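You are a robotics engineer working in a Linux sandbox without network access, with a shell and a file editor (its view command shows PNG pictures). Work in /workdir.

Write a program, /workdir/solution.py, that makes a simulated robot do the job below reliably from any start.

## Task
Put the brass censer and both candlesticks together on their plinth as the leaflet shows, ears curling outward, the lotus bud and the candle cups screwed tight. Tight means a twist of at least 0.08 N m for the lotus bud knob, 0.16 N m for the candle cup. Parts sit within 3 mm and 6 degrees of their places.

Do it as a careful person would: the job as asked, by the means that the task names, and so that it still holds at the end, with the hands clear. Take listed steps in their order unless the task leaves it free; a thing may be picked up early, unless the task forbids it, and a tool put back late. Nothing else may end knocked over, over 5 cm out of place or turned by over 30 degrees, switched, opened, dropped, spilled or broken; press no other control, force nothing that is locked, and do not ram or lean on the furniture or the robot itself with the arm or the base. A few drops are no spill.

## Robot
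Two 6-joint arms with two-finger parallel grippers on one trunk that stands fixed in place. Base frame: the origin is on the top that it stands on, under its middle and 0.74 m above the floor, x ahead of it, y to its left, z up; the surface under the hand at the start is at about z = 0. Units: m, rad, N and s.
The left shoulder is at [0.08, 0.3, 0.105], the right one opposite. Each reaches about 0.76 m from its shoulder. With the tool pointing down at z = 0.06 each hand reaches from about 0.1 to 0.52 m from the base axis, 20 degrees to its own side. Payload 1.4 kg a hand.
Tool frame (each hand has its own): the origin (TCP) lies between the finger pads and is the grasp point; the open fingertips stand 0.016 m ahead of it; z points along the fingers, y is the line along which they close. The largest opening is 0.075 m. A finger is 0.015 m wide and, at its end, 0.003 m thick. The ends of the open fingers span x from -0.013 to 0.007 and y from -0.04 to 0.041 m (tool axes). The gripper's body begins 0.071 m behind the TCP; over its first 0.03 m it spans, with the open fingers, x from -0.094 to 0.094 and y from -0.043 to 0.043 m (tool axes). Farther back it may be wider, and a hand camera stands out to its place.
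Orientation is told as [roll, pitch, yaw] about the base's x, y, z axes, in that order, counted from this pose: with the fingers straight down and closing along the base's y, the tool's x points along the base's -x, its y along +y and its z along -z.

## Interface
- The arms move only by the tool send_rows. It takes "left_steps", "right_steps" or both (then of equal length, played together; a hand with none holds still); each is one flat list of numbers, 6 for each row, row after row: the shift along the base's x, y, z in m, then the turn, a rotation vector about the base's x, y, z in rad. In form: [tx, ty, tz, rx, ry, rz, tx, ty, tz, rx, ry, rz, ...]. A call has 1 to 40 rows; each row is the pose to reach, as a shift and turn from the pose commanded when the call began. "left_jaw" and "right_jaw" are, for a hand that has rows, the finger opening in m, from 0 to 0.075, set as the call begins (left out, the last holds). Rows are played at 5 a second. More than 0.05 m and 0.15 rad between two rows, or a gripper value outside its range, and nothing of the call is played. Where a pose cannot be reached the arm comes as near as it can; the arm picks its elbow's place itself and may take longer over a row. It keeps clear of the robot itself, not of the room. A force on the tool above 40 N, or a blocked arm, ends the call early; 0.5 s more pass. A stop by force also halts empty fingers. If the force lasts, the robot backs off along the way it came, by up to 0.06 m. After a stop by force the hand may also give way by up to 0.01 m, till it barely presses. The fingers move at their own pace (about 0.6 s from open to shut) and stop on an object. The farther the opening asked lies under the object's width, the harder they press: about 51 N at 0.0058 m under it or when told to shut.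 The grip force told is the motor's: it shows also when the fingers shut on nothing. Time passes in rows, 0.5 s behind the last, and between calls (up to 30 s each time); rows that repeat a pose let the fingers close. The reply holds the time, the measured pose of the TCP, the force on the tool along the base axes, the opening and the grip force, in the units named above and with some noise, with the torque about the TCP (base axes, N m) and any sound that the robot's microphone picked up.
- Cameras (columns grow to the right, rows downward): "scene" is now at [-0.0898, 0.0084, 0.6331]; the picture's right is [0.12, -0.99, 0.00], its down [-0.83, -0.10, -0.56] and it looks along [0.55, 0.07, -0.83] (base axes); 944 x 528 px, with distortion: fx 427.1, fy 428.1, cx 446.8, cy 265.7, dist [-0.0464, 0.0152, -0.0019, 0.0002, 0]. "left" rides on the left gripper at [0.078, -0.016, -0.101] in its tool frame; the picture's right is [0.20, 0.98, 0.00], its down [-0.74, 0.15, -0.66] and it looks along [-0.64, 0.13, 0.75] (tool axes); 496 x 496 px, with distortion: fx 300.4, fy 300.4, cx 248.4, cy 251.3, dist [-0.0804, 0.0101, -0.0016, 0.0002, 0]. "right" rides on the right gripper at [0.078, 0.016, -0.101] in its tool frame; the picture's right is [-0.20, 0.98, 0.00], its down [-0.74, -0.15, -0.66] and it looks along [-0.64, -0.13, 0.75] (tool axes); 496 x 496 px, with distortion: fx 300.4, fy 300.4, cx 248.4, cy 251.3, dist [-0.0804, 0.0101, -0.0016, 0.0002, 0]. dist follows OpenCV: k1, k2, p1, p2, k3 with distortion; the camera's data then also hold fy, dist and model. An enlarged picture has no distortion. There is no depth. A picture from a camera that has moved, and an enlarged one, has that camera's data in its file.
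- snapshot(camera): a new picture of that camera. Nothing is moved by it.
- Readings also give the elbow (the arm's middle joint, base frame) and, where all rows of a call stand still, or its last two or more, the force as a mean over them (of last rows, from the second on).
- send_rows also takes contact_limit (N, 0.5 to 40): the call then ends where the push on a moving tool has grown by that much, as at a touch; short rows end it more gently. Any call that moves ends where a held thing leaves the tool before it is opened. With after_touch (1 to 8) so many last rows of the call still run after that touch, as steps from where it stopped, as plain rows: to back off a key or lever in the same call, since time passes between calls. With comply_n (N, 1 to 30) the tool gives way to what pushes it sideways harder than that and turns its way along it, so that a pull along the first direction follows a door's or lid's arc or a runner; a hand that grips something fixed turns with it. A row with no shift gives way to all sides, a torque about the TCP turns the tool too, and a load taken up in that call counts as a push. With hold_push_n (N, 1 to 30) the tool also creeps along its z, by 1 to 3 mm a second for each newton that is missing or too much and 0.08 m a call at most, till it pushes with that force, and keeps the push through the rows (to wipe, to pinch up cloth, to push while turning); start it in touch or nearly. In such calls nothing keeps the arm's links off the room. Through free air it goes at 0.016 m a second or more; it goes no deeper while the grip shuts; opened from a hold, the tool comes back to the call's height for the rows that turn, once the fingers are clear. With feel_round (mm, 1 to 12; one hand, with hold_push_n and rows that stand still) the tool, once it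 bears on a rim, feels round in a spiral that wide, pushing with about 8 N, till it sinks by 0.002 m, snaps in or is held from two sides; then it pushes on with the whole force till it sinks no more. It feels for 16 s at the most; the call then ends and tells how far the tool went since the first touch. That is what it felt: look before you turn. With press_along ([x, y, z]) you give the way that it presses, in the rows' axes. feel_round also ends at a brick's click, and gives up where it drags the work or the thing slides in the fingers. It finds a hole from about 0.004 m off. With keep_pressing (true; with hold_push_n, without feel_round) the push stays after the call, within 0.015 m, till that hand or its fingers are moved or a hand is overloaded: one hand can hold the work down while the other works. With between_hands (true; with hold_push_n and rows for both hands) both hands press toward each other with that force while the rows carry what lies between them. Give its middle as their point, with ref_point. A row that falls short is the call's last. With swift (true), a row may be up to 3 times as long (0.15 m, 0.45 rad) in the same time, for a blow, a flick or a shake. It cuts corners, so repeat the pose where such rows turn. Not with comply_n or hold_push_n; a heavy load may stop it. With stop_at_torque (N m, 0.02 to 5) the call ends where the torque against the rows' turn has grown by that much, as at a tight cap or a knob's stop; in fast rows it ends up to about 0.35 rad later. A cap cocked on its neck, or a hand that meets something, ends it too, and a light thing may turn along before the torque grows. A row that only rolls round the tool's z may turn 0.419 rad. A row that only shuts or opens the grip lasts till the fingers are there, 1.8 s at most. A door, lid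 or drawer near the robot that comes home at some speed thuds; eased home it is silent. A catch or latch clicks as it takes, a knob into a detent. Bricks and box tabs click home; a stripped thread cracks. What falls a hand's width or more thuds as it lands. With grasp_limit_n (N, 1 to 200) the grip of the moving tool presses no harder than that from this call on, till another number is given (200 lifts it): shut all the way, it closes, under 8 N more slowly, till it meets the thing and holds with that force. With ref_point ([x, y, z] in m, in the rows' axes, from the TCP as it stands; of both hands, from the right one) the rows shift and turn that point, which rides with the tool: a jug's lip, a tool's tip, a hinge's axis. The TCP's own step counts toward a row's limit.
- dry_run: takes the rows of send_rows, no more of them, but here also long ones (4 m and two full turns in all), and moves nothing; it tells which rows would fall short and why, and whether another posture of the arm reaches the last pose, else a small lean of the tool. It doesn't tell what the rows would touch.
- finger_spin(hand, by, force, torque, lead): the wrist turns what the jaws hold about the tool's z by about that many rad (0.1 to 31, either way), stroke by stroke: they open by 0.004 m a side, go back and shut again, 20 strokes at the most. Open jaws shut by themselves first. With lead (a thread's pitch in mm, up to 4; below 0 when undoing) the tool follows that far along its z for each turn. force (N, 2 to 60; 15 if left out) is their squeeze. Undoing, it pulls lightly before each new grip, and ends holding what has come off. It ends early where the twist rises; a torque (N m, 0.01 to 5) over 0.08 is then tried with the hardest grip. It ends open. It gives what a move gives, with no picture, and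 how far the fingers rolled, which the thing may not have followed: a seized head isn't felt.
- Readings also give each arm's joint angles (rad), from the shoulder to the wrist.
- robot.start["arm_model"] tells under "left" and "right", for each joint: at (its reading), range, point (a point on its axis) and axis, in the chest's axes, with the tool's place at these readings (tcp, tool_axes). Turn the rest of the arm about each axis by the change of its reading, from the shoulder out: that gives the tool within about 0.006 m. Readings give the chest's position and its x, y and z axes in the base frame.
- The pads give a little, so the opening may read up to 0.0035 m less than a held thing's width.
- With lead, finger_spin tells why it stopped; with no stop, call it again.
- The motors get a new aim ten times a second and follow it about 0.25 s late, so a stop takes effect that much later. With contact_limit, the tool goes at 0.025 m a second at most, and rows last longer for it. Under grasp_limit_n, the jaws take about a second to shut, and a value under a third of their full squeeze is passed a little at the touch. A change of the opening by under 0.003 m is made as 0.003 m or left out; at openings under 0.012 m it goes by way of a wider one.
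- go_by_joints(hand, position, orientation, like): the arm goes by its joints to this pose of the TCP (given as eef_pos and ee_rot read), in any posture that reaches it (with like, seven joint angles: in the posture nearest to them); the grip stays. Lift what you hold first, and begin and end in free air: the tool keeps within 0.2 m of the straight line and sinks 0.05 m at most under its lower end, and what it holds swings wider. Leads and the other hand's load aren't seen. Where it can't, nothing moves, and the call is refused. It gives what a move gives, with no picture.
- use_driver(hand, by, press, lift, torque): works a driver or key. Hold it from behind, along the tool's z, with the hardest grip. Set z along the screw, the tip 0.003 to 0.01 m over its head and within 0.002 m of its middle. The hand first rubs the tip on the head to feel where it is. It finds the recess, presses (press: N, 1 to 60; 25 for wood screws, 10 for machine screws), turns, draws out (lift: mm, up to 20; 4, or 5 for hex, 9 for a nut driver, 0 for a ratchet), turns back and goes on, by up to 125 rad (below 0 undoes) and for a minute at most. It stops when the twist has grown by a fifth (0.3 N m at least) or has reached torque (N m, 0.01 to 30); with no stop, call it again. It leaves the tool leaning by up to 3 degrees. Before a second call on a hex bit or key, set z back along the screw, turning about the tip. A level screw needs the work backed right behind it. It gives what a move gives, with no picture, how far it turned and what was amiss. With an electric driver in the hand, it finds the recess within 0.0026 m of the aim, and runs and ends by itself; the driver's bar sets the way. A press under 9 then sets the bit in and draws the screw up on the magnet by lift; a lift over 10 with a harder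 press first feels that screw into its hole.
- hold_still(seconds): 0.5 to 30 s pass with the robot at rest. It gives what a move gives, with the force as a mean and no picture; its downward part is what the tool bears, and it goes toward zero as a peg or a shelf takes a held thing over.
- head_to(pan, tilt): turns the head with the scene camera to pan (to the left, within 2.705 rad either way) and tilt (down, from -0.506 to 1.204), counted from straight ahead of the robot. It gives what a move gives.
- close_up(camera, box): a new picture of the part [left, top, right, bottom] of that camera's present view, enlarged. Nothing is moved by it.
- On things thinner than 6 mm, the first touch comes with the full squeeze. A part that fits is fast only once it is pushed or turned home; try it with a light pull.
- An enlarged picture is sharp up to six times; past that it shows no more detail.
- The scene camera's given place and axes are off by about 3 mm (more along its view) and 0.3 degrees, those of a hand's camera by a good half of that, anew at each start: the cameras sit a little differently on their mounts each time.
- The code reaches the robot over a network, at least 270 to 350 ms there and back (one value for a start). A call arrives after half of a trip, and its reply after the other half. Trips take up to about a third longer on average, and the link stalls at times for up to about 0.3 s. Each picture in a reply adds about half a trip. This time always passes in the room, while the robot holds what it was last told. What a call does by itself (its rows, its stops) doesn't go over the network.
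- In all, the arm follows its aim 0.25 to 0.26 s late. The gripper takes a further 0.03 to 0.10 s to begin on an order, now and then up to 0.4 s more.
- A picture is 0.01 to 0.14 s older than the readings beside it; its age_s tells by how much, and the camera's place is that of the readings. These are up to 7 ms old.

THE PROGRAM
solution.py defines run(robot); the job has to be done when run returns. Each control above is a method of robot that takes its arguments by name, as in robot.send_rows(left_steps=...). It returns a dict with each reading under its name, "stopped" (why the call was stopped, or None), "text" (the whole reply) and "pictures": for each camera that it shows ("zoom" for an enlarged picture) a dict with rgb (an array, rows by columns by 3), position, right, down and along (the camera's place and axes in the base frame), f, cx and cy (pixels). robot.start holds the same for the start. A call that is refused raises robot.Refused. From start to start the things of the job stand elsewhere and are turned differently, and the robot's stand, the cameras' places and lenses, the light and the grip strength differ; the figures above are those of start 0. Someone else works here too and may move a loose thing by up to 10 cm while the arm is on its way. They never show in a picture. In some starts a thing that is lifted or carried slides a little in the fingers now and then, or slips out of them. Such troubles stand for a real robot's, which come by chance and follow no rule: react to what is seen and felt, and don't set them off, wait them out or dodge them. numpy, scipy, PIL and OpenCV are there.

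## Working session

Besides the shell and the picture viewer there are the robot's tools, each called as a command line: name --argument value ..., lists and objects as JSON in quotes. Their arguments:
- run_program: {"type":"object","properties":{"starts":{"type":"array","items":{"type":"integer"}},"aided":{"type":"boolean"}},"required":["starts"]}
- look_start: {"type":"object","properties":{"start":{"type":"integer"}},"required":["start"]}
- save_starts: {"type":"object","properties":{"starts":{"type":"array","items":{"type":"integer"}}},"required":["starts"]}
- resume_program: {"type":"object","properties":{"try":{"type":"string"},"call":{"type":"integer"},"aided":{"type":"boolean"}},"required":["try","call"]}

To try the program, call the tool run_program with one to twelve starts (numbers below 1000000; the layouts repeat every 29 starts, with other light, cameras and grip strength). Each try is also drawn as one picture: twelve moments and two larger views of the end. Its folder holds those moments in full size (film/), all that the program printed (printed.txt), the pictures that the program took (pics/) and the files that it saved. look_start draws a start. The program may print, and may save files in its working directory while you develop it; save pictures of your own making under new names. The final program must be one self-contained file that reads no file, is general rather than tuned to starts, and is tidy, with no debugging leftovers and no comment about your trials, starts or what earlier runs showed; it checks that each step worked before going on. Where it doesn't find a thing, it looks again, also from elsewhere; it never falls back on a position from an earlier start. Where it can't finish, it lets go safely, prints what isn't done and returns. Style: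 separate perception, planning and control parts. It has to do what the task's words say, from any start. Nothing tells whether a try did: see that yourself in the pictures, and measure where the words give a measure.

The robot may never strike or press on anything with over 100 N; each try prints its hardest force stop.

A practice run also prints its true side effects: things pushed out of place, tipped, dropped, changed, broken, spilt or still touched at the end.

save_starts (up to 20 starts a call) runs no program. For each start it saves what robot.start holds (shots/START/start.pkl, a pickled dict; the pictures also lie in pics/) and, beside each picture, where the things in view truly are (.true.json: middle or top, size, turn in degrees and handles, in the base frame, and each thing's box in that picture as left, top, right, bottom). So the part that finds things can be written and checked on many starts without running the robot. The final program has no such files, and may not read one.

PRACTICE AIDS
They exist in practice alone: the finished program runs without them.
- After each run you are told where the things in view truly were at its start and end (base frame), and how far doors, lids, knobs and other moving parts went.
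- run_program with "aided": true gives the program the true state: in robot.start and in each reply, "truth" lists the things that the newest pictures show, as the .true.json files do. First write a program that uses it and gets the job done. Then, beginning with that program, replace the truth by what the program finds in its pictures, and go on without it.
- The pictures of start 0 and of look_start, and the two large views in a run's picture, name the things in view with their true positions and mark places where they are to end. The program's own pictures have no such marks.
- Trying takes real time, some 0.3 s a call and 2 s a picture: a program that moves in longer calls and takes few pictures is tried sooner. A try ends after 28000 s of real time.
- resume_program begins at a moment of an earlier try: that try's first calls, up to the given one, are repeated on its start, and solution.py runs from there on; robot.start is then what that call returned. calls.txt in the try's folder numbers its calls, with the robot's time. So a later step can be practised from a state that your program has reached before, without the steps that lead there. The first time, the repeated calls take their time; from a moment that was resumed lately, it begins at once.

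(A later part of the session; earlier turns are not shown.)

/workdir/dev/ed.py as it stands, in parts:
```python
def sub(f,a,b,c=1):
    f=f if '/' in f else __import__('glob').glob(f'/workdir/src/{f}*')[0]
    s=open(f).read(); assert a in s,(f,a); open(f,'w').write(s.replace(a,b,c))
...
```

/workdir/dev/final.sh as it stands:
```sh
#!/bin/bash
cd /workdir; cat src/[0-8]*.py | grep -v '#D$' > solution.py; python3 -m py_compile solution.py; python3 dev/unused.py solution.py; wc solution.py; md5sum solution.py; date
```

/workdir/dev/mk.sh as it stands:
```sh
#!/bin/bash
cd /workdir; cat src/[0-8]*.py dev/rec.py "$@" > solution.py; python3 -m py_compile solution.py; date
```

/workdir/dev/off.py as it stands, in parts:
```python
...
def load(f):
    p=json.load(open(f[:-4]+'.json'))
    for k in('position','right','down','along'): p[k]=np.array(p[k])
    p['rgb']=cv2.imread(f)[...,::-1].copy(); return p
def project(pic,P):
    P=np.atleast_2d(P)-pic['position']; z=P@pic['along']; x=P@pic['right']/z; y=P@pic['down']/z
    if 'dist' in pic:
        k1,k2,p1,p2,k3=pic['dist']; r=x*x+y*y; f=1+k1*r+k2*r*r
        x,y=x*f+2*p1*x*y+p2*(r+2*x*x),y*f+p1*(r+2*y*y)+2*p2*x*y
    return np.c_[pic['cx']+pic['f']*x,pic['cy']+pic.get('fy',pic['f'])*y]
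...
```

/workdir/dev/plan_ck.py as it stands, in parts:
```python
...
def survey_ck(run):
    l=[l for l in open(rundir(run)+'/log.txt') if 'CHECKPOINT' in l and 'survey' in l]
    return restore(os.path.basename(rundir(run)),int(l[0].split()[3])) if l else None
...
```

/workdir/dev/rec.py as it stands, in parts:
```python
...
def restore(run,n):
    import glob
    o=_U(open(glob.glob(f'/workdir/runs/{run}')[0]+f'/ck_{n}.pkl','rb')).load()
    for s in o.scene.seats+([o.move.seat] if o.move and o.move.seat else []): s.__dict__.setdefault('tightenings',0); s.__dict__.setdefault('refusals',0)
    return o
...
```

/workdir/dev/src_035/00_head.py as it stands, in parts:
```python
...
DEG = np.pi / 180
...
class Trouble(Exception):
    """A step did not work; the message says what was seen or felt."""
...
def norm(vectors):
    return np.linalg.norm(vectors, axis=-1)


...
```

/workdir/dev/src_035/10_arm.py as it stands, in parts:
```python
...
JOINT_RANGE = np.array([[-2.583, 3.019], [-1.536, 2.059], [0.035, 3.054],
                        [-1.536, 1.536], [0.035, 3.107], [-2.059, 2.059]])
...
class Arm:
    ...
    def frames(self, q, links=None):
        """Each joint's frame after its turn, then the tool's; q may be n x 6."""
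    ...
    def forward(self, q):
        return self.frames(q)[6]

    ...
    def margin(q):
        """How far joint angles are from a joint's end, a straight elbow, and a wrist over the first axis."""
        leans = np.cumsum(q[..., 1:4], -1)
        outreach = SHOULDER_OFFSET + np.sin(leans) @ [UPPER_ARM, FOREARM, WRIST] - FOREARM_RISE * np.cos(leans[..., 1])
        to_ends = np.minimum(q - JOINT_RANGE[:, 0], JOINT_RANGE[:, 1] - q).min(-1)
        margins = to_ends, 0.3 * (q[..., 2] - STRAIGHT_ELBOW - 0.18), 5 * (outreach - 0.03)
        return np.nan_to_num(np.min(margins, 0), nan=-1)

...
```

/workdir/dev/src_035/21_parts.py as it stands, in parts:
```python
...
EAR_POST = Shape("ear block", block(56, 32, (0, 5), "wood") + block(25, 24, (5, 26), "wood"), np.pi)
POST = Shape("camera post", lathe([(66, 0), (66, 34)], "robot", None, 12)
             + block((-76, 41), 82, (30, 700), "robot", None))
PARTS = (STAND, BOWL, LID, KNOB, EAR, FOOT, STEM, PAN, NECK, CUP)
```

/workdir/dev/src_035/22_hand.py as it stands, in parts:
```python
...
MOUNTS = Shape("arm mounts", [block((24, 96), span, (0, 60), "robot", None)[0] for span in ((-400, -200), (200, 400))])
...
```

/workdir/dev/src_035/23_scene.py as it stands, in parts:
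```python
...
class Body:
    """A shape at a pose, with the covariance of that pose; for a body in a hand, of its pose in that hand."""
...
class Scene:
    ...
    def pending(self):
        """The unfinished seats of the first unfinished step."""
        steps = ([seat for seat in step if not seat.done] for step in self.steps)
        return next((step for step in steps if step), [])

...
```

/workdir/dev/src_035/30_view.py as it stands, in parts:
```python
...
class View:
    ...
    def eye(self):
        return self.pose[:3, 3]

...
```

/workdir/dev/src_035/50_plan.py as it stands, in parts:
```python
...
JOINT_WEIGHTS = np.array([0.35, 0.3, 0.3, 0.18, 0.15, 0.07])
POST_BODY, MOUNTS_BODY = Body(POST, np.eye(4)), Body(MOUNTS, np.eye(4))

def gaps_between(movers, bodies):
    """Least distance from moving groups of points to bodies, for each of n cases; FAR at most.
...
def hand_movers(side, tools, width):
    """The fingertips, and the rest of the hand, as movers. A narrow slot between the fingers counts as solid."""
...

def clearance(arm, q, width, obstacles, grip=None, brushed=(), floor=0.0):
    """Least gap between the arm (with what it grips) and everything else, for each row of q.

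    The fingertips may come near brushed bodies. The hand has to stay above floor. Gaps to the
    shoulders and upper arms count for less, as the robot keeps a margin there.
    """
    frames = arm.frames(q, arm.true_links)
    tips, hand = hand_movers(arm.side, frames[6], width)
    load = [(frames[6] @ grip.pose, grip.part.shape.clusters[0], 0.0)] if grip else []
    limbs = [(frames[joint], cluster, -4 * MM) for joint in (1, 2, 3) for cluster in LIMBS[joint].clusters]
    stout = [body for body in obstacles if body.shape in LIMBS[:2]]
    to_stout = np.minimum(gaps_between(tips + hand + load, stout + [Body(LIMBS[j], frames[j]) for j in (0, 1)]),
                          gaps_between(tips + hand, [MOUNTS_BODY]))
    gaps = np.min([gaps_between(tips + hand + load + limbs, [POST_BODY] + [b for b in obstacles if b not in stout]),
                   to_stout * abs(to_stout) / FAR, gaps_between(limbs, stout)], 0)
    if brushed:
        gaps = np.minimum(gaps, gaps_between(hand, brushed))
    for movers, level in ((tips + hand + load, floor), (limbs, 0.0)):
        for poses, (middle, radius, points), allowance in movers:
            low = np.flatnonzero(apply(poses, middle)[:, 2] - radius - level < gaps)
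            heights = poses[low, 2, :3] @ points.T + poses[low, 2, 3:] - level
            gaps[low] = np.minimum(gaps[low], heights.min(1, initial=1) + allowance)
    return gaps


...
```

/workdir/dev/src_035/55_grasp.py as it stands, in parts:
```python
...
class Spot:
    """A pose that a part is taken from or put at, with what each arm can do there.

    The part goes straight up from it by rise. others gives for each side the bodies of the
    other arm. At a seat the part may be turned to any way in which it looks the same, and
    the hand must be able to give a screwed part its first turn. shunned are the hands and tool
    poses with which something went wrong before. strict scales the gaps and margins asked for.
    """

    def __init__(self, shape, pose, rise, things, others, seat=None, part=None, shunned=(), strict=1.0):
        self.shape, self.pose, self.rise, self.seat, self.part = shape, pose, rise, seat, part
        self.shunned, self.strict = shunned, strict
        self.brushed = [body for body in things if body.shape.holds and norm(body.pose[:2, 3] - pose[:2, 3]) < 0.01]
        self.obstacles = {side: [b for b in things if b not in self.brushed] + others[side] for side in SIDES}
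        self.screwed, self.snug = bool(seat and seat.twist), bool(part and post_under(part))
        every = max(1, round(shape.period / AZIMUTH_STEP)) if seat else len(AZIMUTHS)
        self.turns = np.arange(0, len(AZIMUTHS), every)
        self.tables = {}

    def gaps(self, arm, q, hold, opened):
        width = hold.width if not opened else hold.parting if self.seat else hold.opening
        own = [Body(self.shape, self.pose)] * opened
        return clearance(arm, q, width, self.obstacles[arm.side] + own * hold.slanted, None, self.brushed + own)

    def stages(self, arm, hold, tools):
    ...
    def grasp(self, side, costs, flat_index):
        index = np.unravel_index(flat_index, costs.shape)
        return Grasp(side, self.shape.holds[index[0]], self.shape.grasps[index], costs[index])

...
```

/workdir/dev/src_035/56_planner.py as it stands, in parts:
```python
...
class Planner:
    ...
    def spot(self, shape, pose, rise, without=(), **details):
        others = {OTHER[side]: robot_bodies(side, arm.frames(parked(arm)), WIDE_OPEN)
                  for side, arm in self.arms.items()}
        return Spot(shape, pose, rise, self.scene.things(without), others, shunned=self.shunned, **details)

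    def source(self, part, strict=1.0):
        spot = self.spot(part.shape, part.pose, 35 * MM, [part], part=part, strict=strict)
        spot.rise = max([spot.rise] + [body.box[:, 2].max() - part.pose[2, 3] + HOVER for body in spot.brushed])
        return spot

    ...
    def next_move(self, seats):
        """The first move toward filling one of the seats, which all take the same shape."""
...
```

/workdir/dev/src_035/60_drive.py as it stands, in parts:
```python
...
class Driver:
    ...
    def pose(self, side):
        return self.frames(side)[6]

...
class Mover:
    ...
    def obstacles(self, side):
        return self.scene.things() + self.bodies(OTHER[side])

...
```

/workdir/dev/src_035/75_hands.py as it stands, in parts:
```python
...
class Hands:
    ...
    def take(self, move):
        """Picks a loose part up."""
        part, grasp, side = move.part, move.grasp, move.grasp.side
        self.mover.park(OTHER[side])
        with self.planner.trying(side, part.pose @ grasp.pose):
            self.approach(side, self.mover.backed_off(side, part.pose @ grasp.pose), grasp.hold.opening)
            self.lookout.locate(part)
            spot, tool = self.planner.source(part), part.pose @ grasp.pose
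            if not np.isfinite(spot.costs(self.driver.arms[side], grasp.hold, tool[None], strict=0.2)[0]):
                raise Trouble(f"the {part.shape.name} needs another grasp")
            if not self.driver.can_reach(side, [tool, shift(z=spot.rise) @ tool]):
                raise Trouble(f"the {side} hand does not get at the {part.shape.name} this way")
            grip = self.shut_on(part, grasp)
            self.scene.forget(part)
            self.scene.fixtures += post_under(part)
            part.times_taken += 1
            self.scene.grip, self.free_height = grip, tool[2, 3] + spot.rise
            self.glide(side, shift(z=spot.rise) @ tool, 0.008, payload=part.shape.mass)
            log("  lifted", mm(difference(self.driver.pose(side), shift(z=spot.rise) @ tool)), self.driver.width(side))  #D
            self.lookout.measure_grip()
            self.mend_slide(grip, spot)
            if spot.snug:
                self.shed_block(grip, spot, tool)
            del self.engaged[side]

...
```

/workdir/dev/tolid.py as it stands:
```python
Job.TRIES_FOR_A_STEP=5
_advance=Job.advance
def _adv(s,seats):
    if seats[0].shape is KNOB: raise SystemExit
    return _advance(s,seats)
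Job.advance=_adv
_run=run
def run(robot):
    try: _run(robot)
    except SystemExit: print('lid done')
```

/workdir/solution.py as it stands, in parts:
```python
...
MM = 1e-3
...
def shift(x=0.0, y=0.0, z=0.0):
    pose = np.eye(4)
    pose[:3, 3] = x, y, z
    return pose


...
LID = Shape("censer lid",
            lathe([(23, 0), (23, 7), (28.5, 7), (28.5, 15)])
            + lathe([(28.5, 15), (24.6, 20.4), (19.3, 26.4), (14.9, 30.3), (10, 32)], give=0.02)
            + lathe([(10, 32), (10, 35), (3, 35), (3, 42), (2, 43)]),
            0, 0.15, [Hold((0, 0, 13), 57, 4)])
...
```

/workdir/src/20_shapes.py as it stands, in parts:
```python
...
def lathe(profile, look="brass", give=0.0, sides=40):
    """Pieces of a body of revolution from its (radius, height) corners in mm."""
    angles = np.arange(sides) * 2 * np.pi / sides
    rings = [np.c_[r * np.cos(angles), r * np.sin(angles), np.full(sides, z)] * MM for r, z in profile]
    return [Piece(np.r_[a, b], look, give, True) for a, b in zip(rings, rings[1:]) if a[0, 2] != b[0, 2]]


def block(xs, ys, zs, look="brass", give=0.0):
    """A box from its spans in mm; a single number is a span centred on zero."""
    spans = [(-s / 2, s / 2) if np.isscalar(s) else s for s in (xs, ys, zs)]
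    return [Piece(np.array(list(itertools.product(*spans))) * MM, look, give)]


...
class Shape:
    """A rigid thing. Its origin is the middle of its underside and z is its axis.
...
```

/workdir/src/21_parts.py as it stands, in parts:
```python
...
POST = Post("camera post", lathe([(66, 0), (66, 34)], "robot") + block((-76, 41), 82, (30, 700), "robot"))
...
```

```bash
cd /workdir && cat > /tmp/d4.py <<'E'
exec(open('/workdir/dev/plan_ck.py').read().split("if __name__")[0])
rng=np.random.default_rng(0); D=[]
for run in sorted(glob.glob('/workdir/runs/03[0235]*')):
    job=survey_ck(os.path.basename(run)); o=[]
    for side,arm in job.driver.arms.items():
        q=rng.uniform(JOINT_RANGE[:,0],JOINT_RANGE[:,1],(200000,6)); t=arm.forward(q)
        q=q[(t[:,2,2]<-0.3)&(t[:,2,3]>0.02)&(t[:,2,3]<0.2)&(norm(t[:,:2,3])<0.2)&(t[:,0,3]>0)&(arm.margin(q)>0)]
        g=[gaps_between(sum(hand_movers(side,T,0.06),[]),[POST_BODY]) for T in(arm.frames(q,arm.true_links)[6],arm.forward(q))]
        k=(g[0]>0)&(g[0]<0.015); d=(g[1]-g[0])[k]*1e3; D+=list(d); o.append(np.percentile(d,[10,50,90]).round())
    print(os.path.basename(run),*o)
print(np.percentile(D,[1,10,25,50,75,90,99]).round(1))
E
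python3 /tmp/d4.py | tail -22
```

```text
032_start93 [-12.  -8.   3.] [0. 3. 6.]
032_start97 [-2.  6. 14.] [-7. -2.  2.]
032_start98 [0. 5. 8.] [-6. -3.  1.]
033_start116 [-5.  1.  7.] [-0.  9. 14.]
033_start117 [-14.  -8.   1.] [-3.  1.  5.]
033_start119 [-9. -3.  4.] [-5. -2.  2.]
033_start120 [-9. -5.  0.] [-10.  -5.   4.]
033_start121 [-5. 10. 18.] [-1.  2.  7.]
033_start123 [-2.  5. 11.] [-5. -1.  2.]
033_start124 [-5.  1.  5.] [-9. -4.  3.]
033_start125 [-1.  2.  6.] [-4. -1.  5.]
033_start128 [-11.  -7.  -1.] [-13.  -8.  -1.]
033_start131 [-8. -5. -1.] [-2.  4.  8.]
035_start116 [-5.  2.  9.] [ 3. 11. 17.]
035_start120 [-9. -4.  1.] [-10.  -6.   5.]
035_start123 [-2.  5. 11.] [-5. -2.  1.]
035_start131 [-8. -4.  2.] [-2.  6.  9.]
035_start134 [-6. -2.  3.] [ 0.  7. 13.]
035_start135 [-3. -0.  2.] [-6. -3.  1.]
035_start139 [-4. -1.  2.] [-3.  6. 11.]
035_start143 [-3. -1.  2.] [-9. -5. -1.]
[-12.9  -7.4  -3.8  -0.1   4.2   8.7  16.4]
```

```bash
cd /workdir && cp /tmp/src_old/*.py src/ && grep -n "def project\|def pixels" -A8 src/30_view.py | head -30; cat > /tmp/d5.py <<'E'
exec(open('/workdir/dev/ofl.py').read())
import off
best=[]
for f in sorted(glob.glob('/workdir/runs/037_start159/pics/*scene.png')):
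    p=load(f); u=off.project(p,np.array([[0,0,0.0]]))[0]
    if 100<u[0]<850 and u[1]<470: best.append((u[1],f))
best.sort(); T=[]
for _,f in (best[0],best[-1]):
    p=load(f); im=cv2.resize(p['rgb'],None,fx=3,fy=3,interpolation=cv2.INTER_CUBIC)
    def line(P,c): cv2.polylines(im,[((off.project(p,np.array(P)*1e-3)+0.5)*3).astype(np.int32)],True,c,1,cv2.LINE_AA)
    a=np.linspace(0,6.283,40)
    for z in(0,34): line(np.c_[66*np.cos(a),66*np.sin(a),z+0*a],(255,0,0))
    for z in(34,150,250): line([(-76,-41,z),(41,-41,z),(41,41,z),(-76,41,z)],(255,255,0))
    u=(off.project(p,np.array([[0,0,0.0]]))[0]*3).astype(int); im=np.pad(im,((0,600),(400,400),(0,0))); T.append(im[u[1]-200:u[1]+500,u[0]:u[0]+800])
cv2.imwrite('/tmp/post.png',np.hstack(T)[...,::-1])
E
python3 /tmp/d5.py
```

```text
59:    def pixels(self, points):
60-        """Pixels of points in the base frame; far outside for points behind the camera."""
61-        local = apply(inverse(self.pose), points)
62-        flat = np.clip(local[..., :2] / np.maximum(local[..., 2:], 1e-3), -3, 3)
63-        if self.distortion.any():
64-            k1, k2, p1, p2, k3 = self.distortion
65-            x, y = flat[..., 0], flat[..., 1]
66-            r = np.minimum(x * x + y * y, 2.0)
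67-            flat = flat * (1 + r * (k1 + r * (k2 + r * k3)))[..., None] + np.stack(
```

View /tmp/post.png

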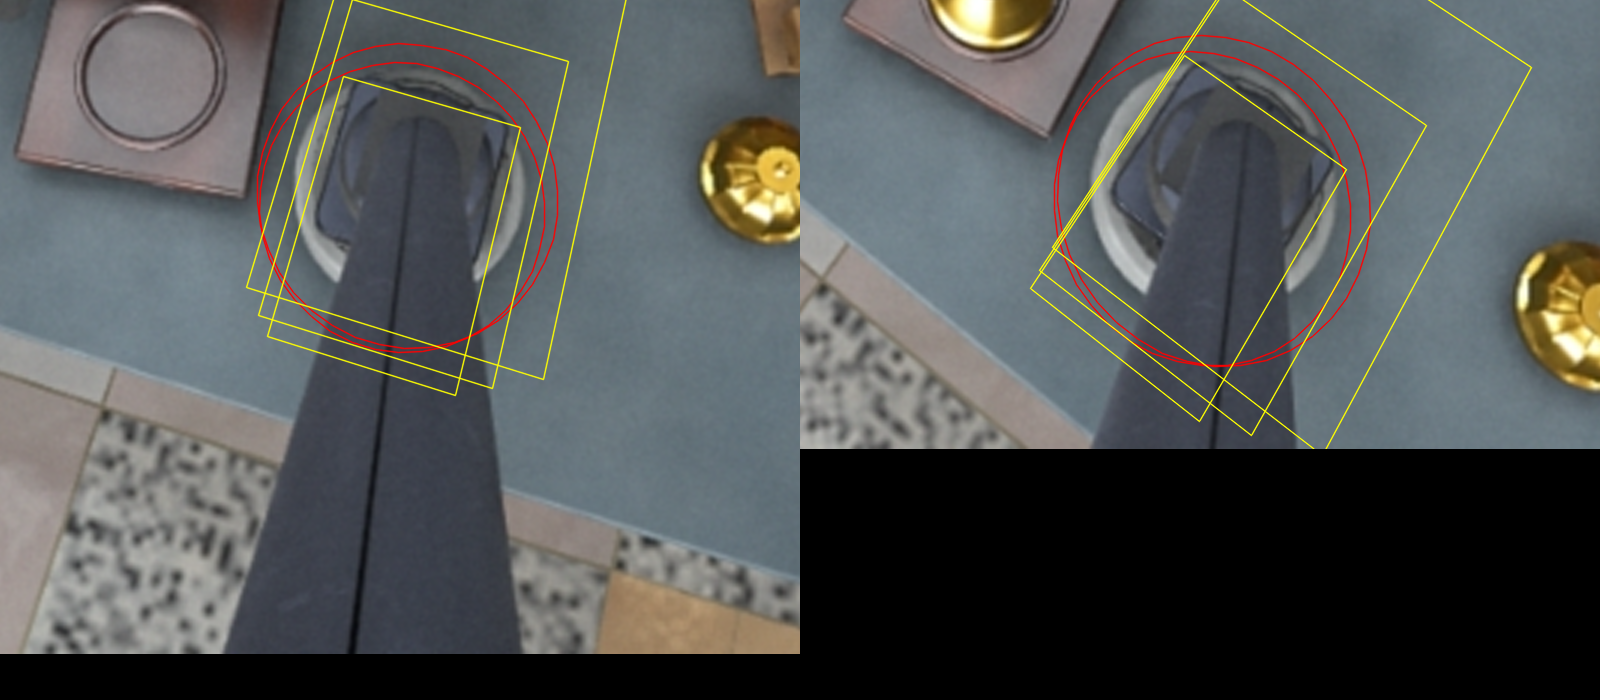

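```bash
cd /workdir && python3 - <<'E'
exec(open('dev/ed.py').read())
sub('21','''POST = Shape("camera post", lathe([(66, 0), (66, 34)], "robot", None, 12)
             + block((-76, 41), 82, (30, 700), "robot", None))''','''POST, SLIM_POST = (Shape("camera post", lathe([(66, 0), (66, 34)], "robot", None, 12)
                         + block((-76, half), 2 * half, (30, 700), "robot", None)) for half in (41, 35))''')
sub('50','''POST_BODY, MOUNTS_BODY = Body(POST, np.eye(4)), Body(MOUNTS, np.eye(4))''','''POST_BODY, SLIM_POST_BODY, MOUNTS_BODY = (Body(shape, np.eye(4)) for shape in (POST, SLIM_POST, MOUNTS))''')
sub('50','''grip=None, brushed=(), floor=0.0):
    """Least gap between the arm''','''grip=None, brushed=(), floor=0.0, post=POST_BODY):
    """Least gap between the arm''')
sub('50','''limbs, [POST_BODY] + [b for''','''limbs, [post] + [b for''')
sub('55','''strict scales the gaps and margins asked for.
''','''strict scales the gaps and margins asked for;
    when it is low, less room is left around the camera post too.
''')
sub('55','''        self.shunned, self.strict = shunned, strict
''','''        self.shunned, self.strict, self.post = shunned, strict, POST_BODY if strict > 0.5 else SLIM_POST_BODY
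''')
sub('55','''        return clearance(arm, q, width, self.obstacles[arm.side] + own * hold.slanted, None, self.brushed + own)
''','''        obstacles = self.obstacles[arm.side] + own * hold.slanted
        return clearance(arm, q, width, obstacles, brushed=self.brushed + own, post=self.post)
''')
sub('75','''spot, tool = self.planner.source(part), part.pose @ grasp.pose''','''spot, tool = self.planner.source(part, 0.2), part.pose @ grasp.pose''')
sub('75','''tool[None], strict=0.2)[0]):
                raise Trouble(f"the {part.shape.name} needs another''','''tool[None], spot.strict)[0]):
                raise Trouble(f"the {part.shape.name} needs another''')
E
diff -r /tmp/src_old src; grep -n "planner.source\|planner.target\|self.source(\|strict=" src/*.py | cut -c1-170; grep -n "def backed_off" -A14 src/60_drive.py; grep -n "def route" -A26 src/60_drive.py
cat > /tmp/d6.py <<'E'
exec(open('/workdir/dev/ofl.py').read())
for run,n in(('037_start159',264),('032_start101',267),('030_start72',284)):
    job=restore(run,n); sc,pl,A=job.scene,job.planner,job.driver.arms; o=[]
    for k in range(7):
        m=pl.next_move(sc.pending()); g=m.grasp
        o.append((g.side,round(np.arccos(-g.pose[2,2])/DEG),round(float(m.cost),1),bool(m.seat.base)))
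        if g.side=='right': break
        pl.shunned.append((g.side,m.part.pose@g.pose))
    print(run,o)
E
python3 /tmp/d6.py
```

```text
diff -r /tmp/src_old/21_parts.py src/21_parts.py
67,68c67,68
< POST = Shape("camera post", lathe([(66, 0), (66, 34)], "robot", None, 12)
<              + block((-76, 41), 82, (30, 700), "robot", None))
---
> POST, SLIM_POST = (Shape("camera post", lathe([(66, 0), (66, 34)], "robot", None, 12)
>                          + block((-76, half), 2 * half, (30, 700), "robot", None)) for half in (41, 35))
diff -r /tmp/src_old/50_plan.py src/50_plan.py
7c7
< POST_BODY, MOUNTS_BODY = Body(POST, np.eye(4)), Body(MOUNTS, np.eye(4))
---
> POST_BODY, SLIM_POST_BODY, MOUNTS_BODY = (Body(shape, np.eye(4)) for shape in (POST, SLIM_POST, MOUNTS))
39c39
< def clearance(arm, q, width, obstacles, grip=None, brushed=(), floor=0.0):
---
> def clearance(arm, q, width, obstacles, grip=None, brushed=(), floor=0.0, post=POST_BODY):
52c52
<     gaps = np.min([gaps_between(tips + hand + load + limbs, [POST_BODY] + [b for b in obstacles if b not in stout]),
---
>     gaps = np.min([gaps_between(tips + hand + load + limbs, [post] + [b for b in obstacles if b not in stout]),
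diff -r /tmp/src_old/55_grasp.py src/55_grasp.py
30c30,31
<     poses with which something went wrong before. strict scales the gaps and margins asked for.
---
>     poses with which something went wrong before. strict scales the gaps and margins asked for;
>     when it is low, less room is left around the camera post too.
35c36
<         self.shunned, self.strict = shunned, strict
---
>         self.shunned, self.strict, self.post = shunned, strict, POST_BODY if strict > 0.5 else SLIM_POST_BODY
46c47,48
<         return clearance(arm, q, width, self.obstacles[arm.side] + own * hold.slanted, None, self.brushed + own)
---
>         obstacles = self.obstacles[arm.side] + own * hold.slanted
>         return clearance(arm, q, width, obstacles, brushed=self.brushed + own, post=self.post)
diff -r /tmp/src_old/75_hands.py src/75_hands.py
85,86c85,86
<             spot, tool = self.planner.source(part), part.pose @ grasp.pose
<             if not np.isfinite(spot.costs(self.driver.arms[side], grasp.hold, tool[None], strict=0.2)[0]):
---
>             spot, tool = self.planner.source(part, 0.2), part.pose @ grasp.pose
>             if not np.isfinite(spot.costs(self.driver.arms[side], grasp.hold, tool[None], spot.strict)[0]):
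src/55_grasp.py:12:def strain(arm, q, gaps, strict=1.0):
src/55_grasp.py:34:    def __init__(self, shape, pose, rise, things, others, seat=None, part=None, shunned=(), strict=1.0):
src/55_grasp.py:62:    def costs(self, arm, hold, tools, strict=1.0):
src/55_grasp.py:115:        costs = self.costs(arm, grip.hold, self.pose @ turn(2, AZIMUTHS) @ inverse(grip.pose), strict=0.4)
src/56_planner.py:99:    def source(self, part, strict=1.0):
src/56_planner.py:100:        spot = self.spot(part.shape, part.pose, 35 * MM, [part], part=part, strict=strict)
src/56_planner.py:104:    def target(self, seat, without=(), strict=1.0):
src/56_planner.py:105:        return self.spot(seat.shape, seat.pose, seat.entry + HOVER, without, seat=seat, strict=strict)
src/56_planner.py:120:        sources, target = [self.source(part) for part in parts], functools.cache(self.target)
src/56_planner.py:148:        source = self.source(part, 0.35)
src/56_planner.py:190:        targets = self.target(seat), self.target(seat, strict=0.6)
src/75_hands.py:85:            spot, tool = self.planner.source(part, 0.2), part.pose @ grasp.pose
src/75_hands.py:179:        if not np.isfinite(self.planner.target(seat).costs(arm, grip.hold, tool(0)[None], strict=0.2)[0]):
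src/80_job.py:61:            if spin := self.planner.target(seat).spin_for(arm, grip):
src/80_job.py:71:        self.hands.put(seat, *self.planner.target(seat).spin_for(self.driver.arms[grip.side], grip))
248:    def backed_off(self, side, tool):
249-        """A pose back along the fingers from a tool pose, as far as the joints and the things around allow."""
250-        arm, shares = self.driver.arms[side], np.array([1, 0.75, 0.5, 0.25, 0])
251-        ways = np.array([arm.eased(tool @ shift(z=-back), tool[:3, 3], SWAY * back) for back in shares * BACK_OFF])
252-        q = arm.solve(ways)
253-        roomy = (arm.margin(q) > JOINT_MARGIN) & (self.gaps(side, np.nan_to_num(q)) > 0)
254-        return ways[np.argmax(4 * (arm.margin(q) > 0) + 2 * (shares >= 0.5) + roomy)]
255-
256-    def route(self, side, goal, jaw=0.0):
257-        """Postures, close together, along a clear way to a goal."""
258-        start = self.driver.q[side]
259-        if np.isnan(goal).any():
260-            raise Trouble(f"the {side} arm does not reach there")
261-        corners = Router(self.driver.arms[side], start, goal, max(jaw, self.driver.width(side)), self.obstacles(side),
262-                         self.grip(side), self.scene.floor()).route(self.rng)
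256:    def route(self, side, goal, jaw=0.0):
257-        """Postures, close together, along a clear way to a goal."""
258-        start = self.driver.q[side]
259-        if np.isnan(goal).any():
260-            raise Trouble(f"the {side} arm does not reach there")
261-        corners = Router(self.driver.arms[side], start, goal, max(jaw, self.driver.width(side)), self.obstacles(side),
262-                         self.grip(side), self.scene.floor()).route(self.rng)
263-        if corners is None:
264-            self.back_out(side)
265-            raise Trouble(f"the {side} arm has no clear way")
266-        return np.concatenate([np.linspace(a, b, 11)[1:] for a, b in zip([start, *corners], corners)])
267-
268-    def follow(self, side, route, jaw=None):
269-        grip = self.grip(side)
270-        self.check(side, self.driver.swing(side, route, 0.028 if grip else 0.038, jaw))
271-
272-    def check(self, side, stopped=None):
273-        """Raises Trouble if the gripped part has left its hand, or an arm's move was stopped."""
274-        grip, let_slip = self.scene.grip, self.grip(side) and "left the tool" in str(stopped)
275-        if let_slip or (grip and self.driver.width(grip.side) < 0.35 * grip.hold.width):
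276-            self.scene.forget(grip.part)
277-            self.driver.payload[grip.side] = 0.0
278-            raise Trouble(f"the {grip.part.shape.name} slipped out of the fingers")
279-        if stopped:
280-            raise Trouble(f"the {side} arm was stopped: {stopped}")
281-
282-    def back_out(self, side):
037_start159 [('left', 52, 2.5, True), ('left', 52, 6.5, True), ('right', 15, 5.7, False)]
032_start101 [('left', 52, 2.9, True), ('left', 52, 6.9, True), ('right', 8, 5.4, False)]
030_start72 [('left', 52, 2.7, True), ('left', 52, 6.7, True), ('right', 8, 5.5, False)]
```

```bash
cd /workdir && cat > /tmp/d6.py <<'E'
exec(open('/workdir/dev/ofl.py').read())
for dy in(0,2,4,6):
    job=restore('037_start159',319); sc,pl,A=job.scene,job.planner,job.driver.arms; o=[]; pl.shunned=[]
    lid=[p for p in sc.loose if p.shape is LID][0]; lid.pose=shift(y=dy*MM)@lid.pose
    for k in range(9):
        m=pl.next_move(sc.pending()); g=m.grasp
        o.append((g.side,round(np.arccos(-g.pose[2,2])/DEG),round(float(m.cost),1),bool(m.seat.base)))
        if g.side=='right': break
        pl.shunned.append((g.side,m.part.pose@g.pose))
    print(dy,o,flush=True)
E
python3 /tmp/d6.py; dev/mk.sh dev/tolid.py; sed -i 's/TRIES_FOR_A_STEP=5/TRIES_FOR_A_STEP=12/' dev/tolid.py; dev/mk.sh dev/tolid.py; tail -12 solution.py
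```

```text
0 [('left', 52, 2.2, True), ('left', 52, 6.2, True), ('left', 52, 10.2, True), ('left', 52, 14.2, True), ('right', 8, 14.5, True)]
2 [('left', 45, 2.1, True), ('left', 45, 6.1, True), ('left', 45, 10.1, True), ('left', 45, 14.1, True), ('right', 8, 14.5, True)]
4 [('left', 45, 2.0, True), ('left', 45, 6.0, True), ('left', 45, 10.0, True), ('left', 45, 14.0, True), ('right', 8, 15.0, True)]
6 [('left', 45, 2.0, True), ('left', 45, 6.0, True), ('right', 15, 6.0, False)]
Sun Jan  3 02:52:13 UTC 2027
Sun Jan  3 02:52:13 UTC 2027
    T={t['name']:t for t in _REC.truth or []}; _REC.plinth=T.get('altar plinth') or getattr(_REC,'plinth',None)
    return [((np.array(T[n]['centre'][:2])-_REC.plinth['centre'][:2])/MM).round().tolist() for n in('censer stand','censer bowl','censer lid') if n in T and _REC.plinth]
Job.TRIES_FOR_A_STEP=12
_advance=Job.advance
def _adv(s,seats):
    if seats[0].shape is KNOB: raise SystemExit
    return _advance(s,seats)
Job.advance=_adv
_run=run
def run(robot):
    try: _run(robot)
    except SystemExit: print('lid done')
```

run_program --starts '[159,188,217]' --aided true

```text
start 159: the program ran to its end; ended at 621 s after 377 calls; force stops 0; side effects: none; picture: runs/038_start159/film.png
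truly, at the start (base frame, m): altar plinth middle [0.148, 0.143, 0.013], turned 7.0 degrees; censer stand middle [0.322, -0.013, 0.028], turned -5.0 degrees; censer bowl middle [0.177, 0.429, 0.038], turned -132.0 degrees; censer ear middle [0.13, -0.183, 0.048], turned -70.0 degrees; censer ear middle [0.172, -0.168, 0.048], turned -70.0 degrees; censer lid middle [0.051, -0.157, 0.022], turned -175.0 degrees; candlestick foot middle [0.507, 0.389, 0.074], turned 43.0 degrees; fluted stem middle [0.484, 0.513, 0.025], turned 100.0 degrees; drip pan middle [0.353, 0.396, 0.008], turned 85.0 degrees; plain neck middle [0.399, 0.482, 0.019], turned 76.0 degrees; candlestick foot middle [0.173, -0.045, 0.074], turned 54.0 degrees; fluted stem middle [0.244, -0.268, 0.025], turned -1.0 degrees; drip pan middle [0.337, -0.137, 0.008], turned -116.0 degrees; plain neck middle [0.357, -0.361, 0.019], turned 164.0 degrees; lotus bud knob middle [0.388, -0.237, 0.013], turned 55.0 degrees; candle cup middle [0.41, -0.006, 0.017], turned -126.0 degrees
truly, at the end (base frame, m): altar plinth middle [0.148, 0.143, 0.013], turned 7.0 degrees; censer stand middle [0.147, 0.144, 0.048], turned 7.0 degrees; censer bowl middle [0.146, 0.145, 0.103], turned -173.0 degrees; censer ear middle [0.13, -0.183, 0.048], turned -70.0 degrees; censer ear middle [0.172, -0.168, 0.048], turned -70.0 degrees; censer lid middle [0.146, 0.145, 0.155], turned -138.0 degrees; candlestick foot middle [0.278, 0.159, 0.094], turned 141.0 degrees; fluted stem middle [0.484, 0.513, 0.025], turned 100.0 degrees; drip pan middle [0.353, 0.396, 0.008], turned 85.0 degrees; plain neck middle [0.399, 0.482, 0.019], turned 76.0 degrees; candlestick foot middle [0.016, 0.128, 0.094], turned -164.0 degrees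; fluted stem middle [0.244, -0.268, 0.025], turned -1.0 degrees; drip pan middle [0.337, -0.137, 0.008], turned -116.0 degrees; plain neck middle [0.357, -0.361, 0.019], turned 164.0 degrees; lotus bud knob middle [0.388, -0.237, 0.013], turned 55.0 degrees; candle cup middle [0.386, 0.538, 0.017], turned -141.0 degrees
Setback: the left hand does not get at the censer lid this way.
Setback: the left hand does not get at the censer lid this way.
Setback: the left hand does not get at the censer lid this way.
lid done

start 188: the program ran to its end; ended at 553 s after 345 calls; force stops 0; side effects: none; picture: runs/038_start188/film.png
truly, at the start (base frame, m): altar plinth middle [0.148, 0.143, 0.013], turned 7.0 degrees; censer stand middle [0.322, -0.013, 0.028], turned -5.0 degrees; censer bowl middle [0.177, 0.429, 0.038], turned -132.0 degrees; censer ear middle [0.13, -0.183, 0.048], turned -70.0 degrees; censer ear middle [0.172, -0.168, 0.048], turned -70.0 degrees; censer lid middle [0.051, -0.157, 0.022], turned -175.0 degrees; candlestick foot middle [0.507, 0.389, 0.074], turned 43.0 degrees; fluted stem middle [0.484, 0.513, 0.025], turned 100.0 degrees; drip pan middle [0.353, 0.396, 0.008], turned 85.0 degrees; plain neck middle [0.399, 0.482, 0.019], turned 76.0 degrees; candlestick foot middle [0.173, -0.045, 0.074], turned 54.0 degrees; fluted stem middle [0.244, -0.268, 0.025], turned -1.0 degrees; drip pan middle [0.337, -0.137, 0.008], turned -116.0 degrees; plain neck middle [0.357, -0.361, 0.019], turned 164.0 degrees; lotus bud knob middle [0.388, -0.237, 0.013], turned 55.0 degrees; candle cup middle [0.386, 0.538, 0.017], turned -141.0 degrees
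truly, at the end (base frame, m): altar plinth middle [0.148, 0.143, 0.013], turned 7.0 degrees; censer stand middle [0.148, 0.144, 0.048], turned 7.0 degrees; censer bowl middle [0.147, 0.144, 0.103], turned -173.0 degrees; censer ear middle [0.13, -0.183, 0.048], turned -70.0 degrees; censer ear middle [0.172, -0.168, 0.048], turned -70.0 degrees; censer lid middle [0.147, 0.144, 0.155], turned -152.0 degrees; candlestick foot middle [0.279, 0.159, 0.094], turned 139.0 degrees; fluted stem middle [0.484, 0.513, 0.025], turned 100.0 degrees; drip pan middle [0.353, 0.396, 0.008], turned 85.0 degrees; plain neck middle [0.399, 0.482, 0.019], turned 76.0 degrees; candlestick foot middle [0.016, 0.128, 0.094], turned -164.0 degrees; fluted stem middle [0.244, -0.268, 0.025], turned -1.0 degrees; drip pan middle [0.337, -0.137, 0.008], turned -116.0 degrees; plain neck middle [0.357, -0.361, 0.019], turned 164.0 degrees; candle cup middle [0.386, 0.538, 0.017], turned -141.0 degrees; ear block middle [0.147, -0.166, 0.013], turned -70.0 degrees
Setback: the left hand does not get at the censer lid this way.
Setback: the left hand does not get at the censer lid this way.
lid done

start 217: the program ran to its end; ended at 551 s after 357 calls; force stops 0; side effects: none; picture: runs/038_start217/film.png
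truly, at the start (base frame, m): altar plinth middle [0.148, 0.143, 0.013], turned 7.0 degrees; censer stand middle [0.322, -0.013, 0.028], turned -5.0 degrees; censer bowl middle [0.177, 0.429, 0.038], turned -132.0 degrees; censer ear middle [0.13, -0.183, 0.048], turned -70.0 degrees; censer ear middle [0.172, -0.168, 0.048], turned -70.0 degrees; censer lid middle [0.051, -0.157, 0.022], turned -175.0 degrees; candlestick foot middle [0.507, 0.389, 0.074], turned 43.0 degrees; fluted stem middle [0.484, 0.513, 0.025], turned 100.0 degrees; drip pan middle [0.353, 0.396, 0.008], turned 85.0 degrees; plain neck middle [0.399, 0.482, 0.019], turned 76.0 degrees; candlestick foot middle [0.173, -0.045, 0.074], turned 54.0 degrees; fluted stem middle [0.244, -0.268, 0.025], turned -1.0 degrees; drip pan middle [0.337, -0.137, 0.008], turned -116.0 degrees; plain neck middle [0.357, -0.361, 0.019], turned 164.0 degrees; lotus bud knob middle [0.388, -0.237, 0.013], turned 55.0 degrees; candle cup middle [0.386, 0.538, 0.017], turned -141.0 degrees
truly, at the end (base frame, m): altar plinth middle [0.148, 0.143, 0.013], turned 7.0 degrees; censer stand middle [0.147, 0.144, 0.048], turned 7.0 degrees; censer bowl middle [0.147, 0.145, 0.103], turned -172.0 degrees; censer ear middle [0.13, -0.183, 0.048], turned -70.0 degrees; censer ear middle [0.172, -0.168, 0.048], turned -70.0 degrees; censer lid middle [0.147, 0.144, 0.155], turned -137.0 degrees; candlestick foot middle [0.278, 0.16, 0.094], turned -9.0 degrees; fluted stem middle [0.484, 0.513, 0.025], turned 100.0 degrees; drip pan middle [0.353, 0.396, 0.008], turned 85.0 degrees; plain neck middle [0.399, 0.482, 0.019], turned 76.0 degrees; candlestick foot middle [0.018, 0.128, 0.094], turned 30.0 degrees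; fluted stem middle [0.244, -0.268, 0.025], turned -1.0 degrees; drip pan middle [0.337, -0.137, 0.008], turned -116.0 degrees; plain neck middle [0.357, -0.361, 0.019], turned 164.0 degrees; candle cup middle [0.386, 0.538, 0.017], turned -141.0 degrees; ear block middle [0.147, -0.166, 0.013], turned -70.0 degrees
Setback: things have been moved.
Setback: the left hand does not get at the censer lid this way.
Setback: the left hand does not get at the censer lid this way.
lid done
```

```bash
cd /workdir && for s in 159 188 217; do grep -E "MOVE censer lid" runs/038_start$s/log.txt | cut -c1-120; done; rm -rf dev/src_039; cp -r src dev/src_039; dev/final.sh; cp solution.py dev/final_039.py; diff dev/final_036.py solution.py | grep -c '^>'; awk 'length>120' solution.py | wc -l; grep -nE "log\(|checkpoint|Recorder|open\(|truth" solution.py; ls runs | sed 's/.*start//' | sort -nu | awk '$1>=170' | tr '\n' ' '
```

```text
[264 419s] MOVE censer lid [ 0.05  -0.157  0.   ] left 0 52 2.5 (True, array([0.146, 0.144, 0.134]))
[273 436s] MOVE censer lid [ 0.05  -0.157  0.   ] left 0 52 6.2 (True, array([0.146, 0.144, 0.134]))
[292 462s] MOVE censer lid [ 0.05  -0.156  0.   ] left 0 52 10.5 (True, array([0.146, 0.144, 0.134]))
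[313 507s] MOVE censer lid [ 0.05  -0.156  0.001] right 0 8 1.0 (True, array([0.146, 0.144, 0.134]))
[263 433s] MOVE censer lid [ 0.05  -0.158  0.   ] left 0 52 2.7 (True, array([0.147, 0.143, 0.134]))
[271 448s] MOVE censer lid [ 0.051 -0.158  0.   ] left 0 52 7.0 (True, array([0.147, 0.143, 0.134]))
[289 475s] MOVE censer lid [ 0.05  -0.158  0.   ] right 0 8 2.0 (False, array([ 0.23, -0.02,  0.  ]))
[314 512s] MOVE censer lid [ 0.231 -0.02   0.   ] right 0 38 0.4 (True, array([0.147, 0.143, 0.134]))
[269 422s] MOVE censer lid [ 0.052 -0.157  0.   ] left 0 52 2.4 (True, array([0.148, 0.146, 0.134]))
[278 440s] MOVE censer lid [ 0.052 -0.156  0.   ] left 0 52 6.1 (True, array([0.148, 0.146, 0.134]))
[296 467s] MOVE censer lid [ 0.052 -0.156  0.   ] right 0 8 2.0 (False, array([ 0.23, -0.02,  0.  ]))
[321 503s] MOVE censer lid [ 0.23  -0.02   0.001] right 0 38 0.4 (True, array([0.148, 0.146, 0.134]))
never read: [('__len__', 1217)]
undefined: set()
  3523  21582 183145 solution.py
de17a50112722ed2c94f5e0c4400c8f7  solution.py
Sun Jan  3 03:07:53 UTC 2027
12
0
170 173 188 217 
```

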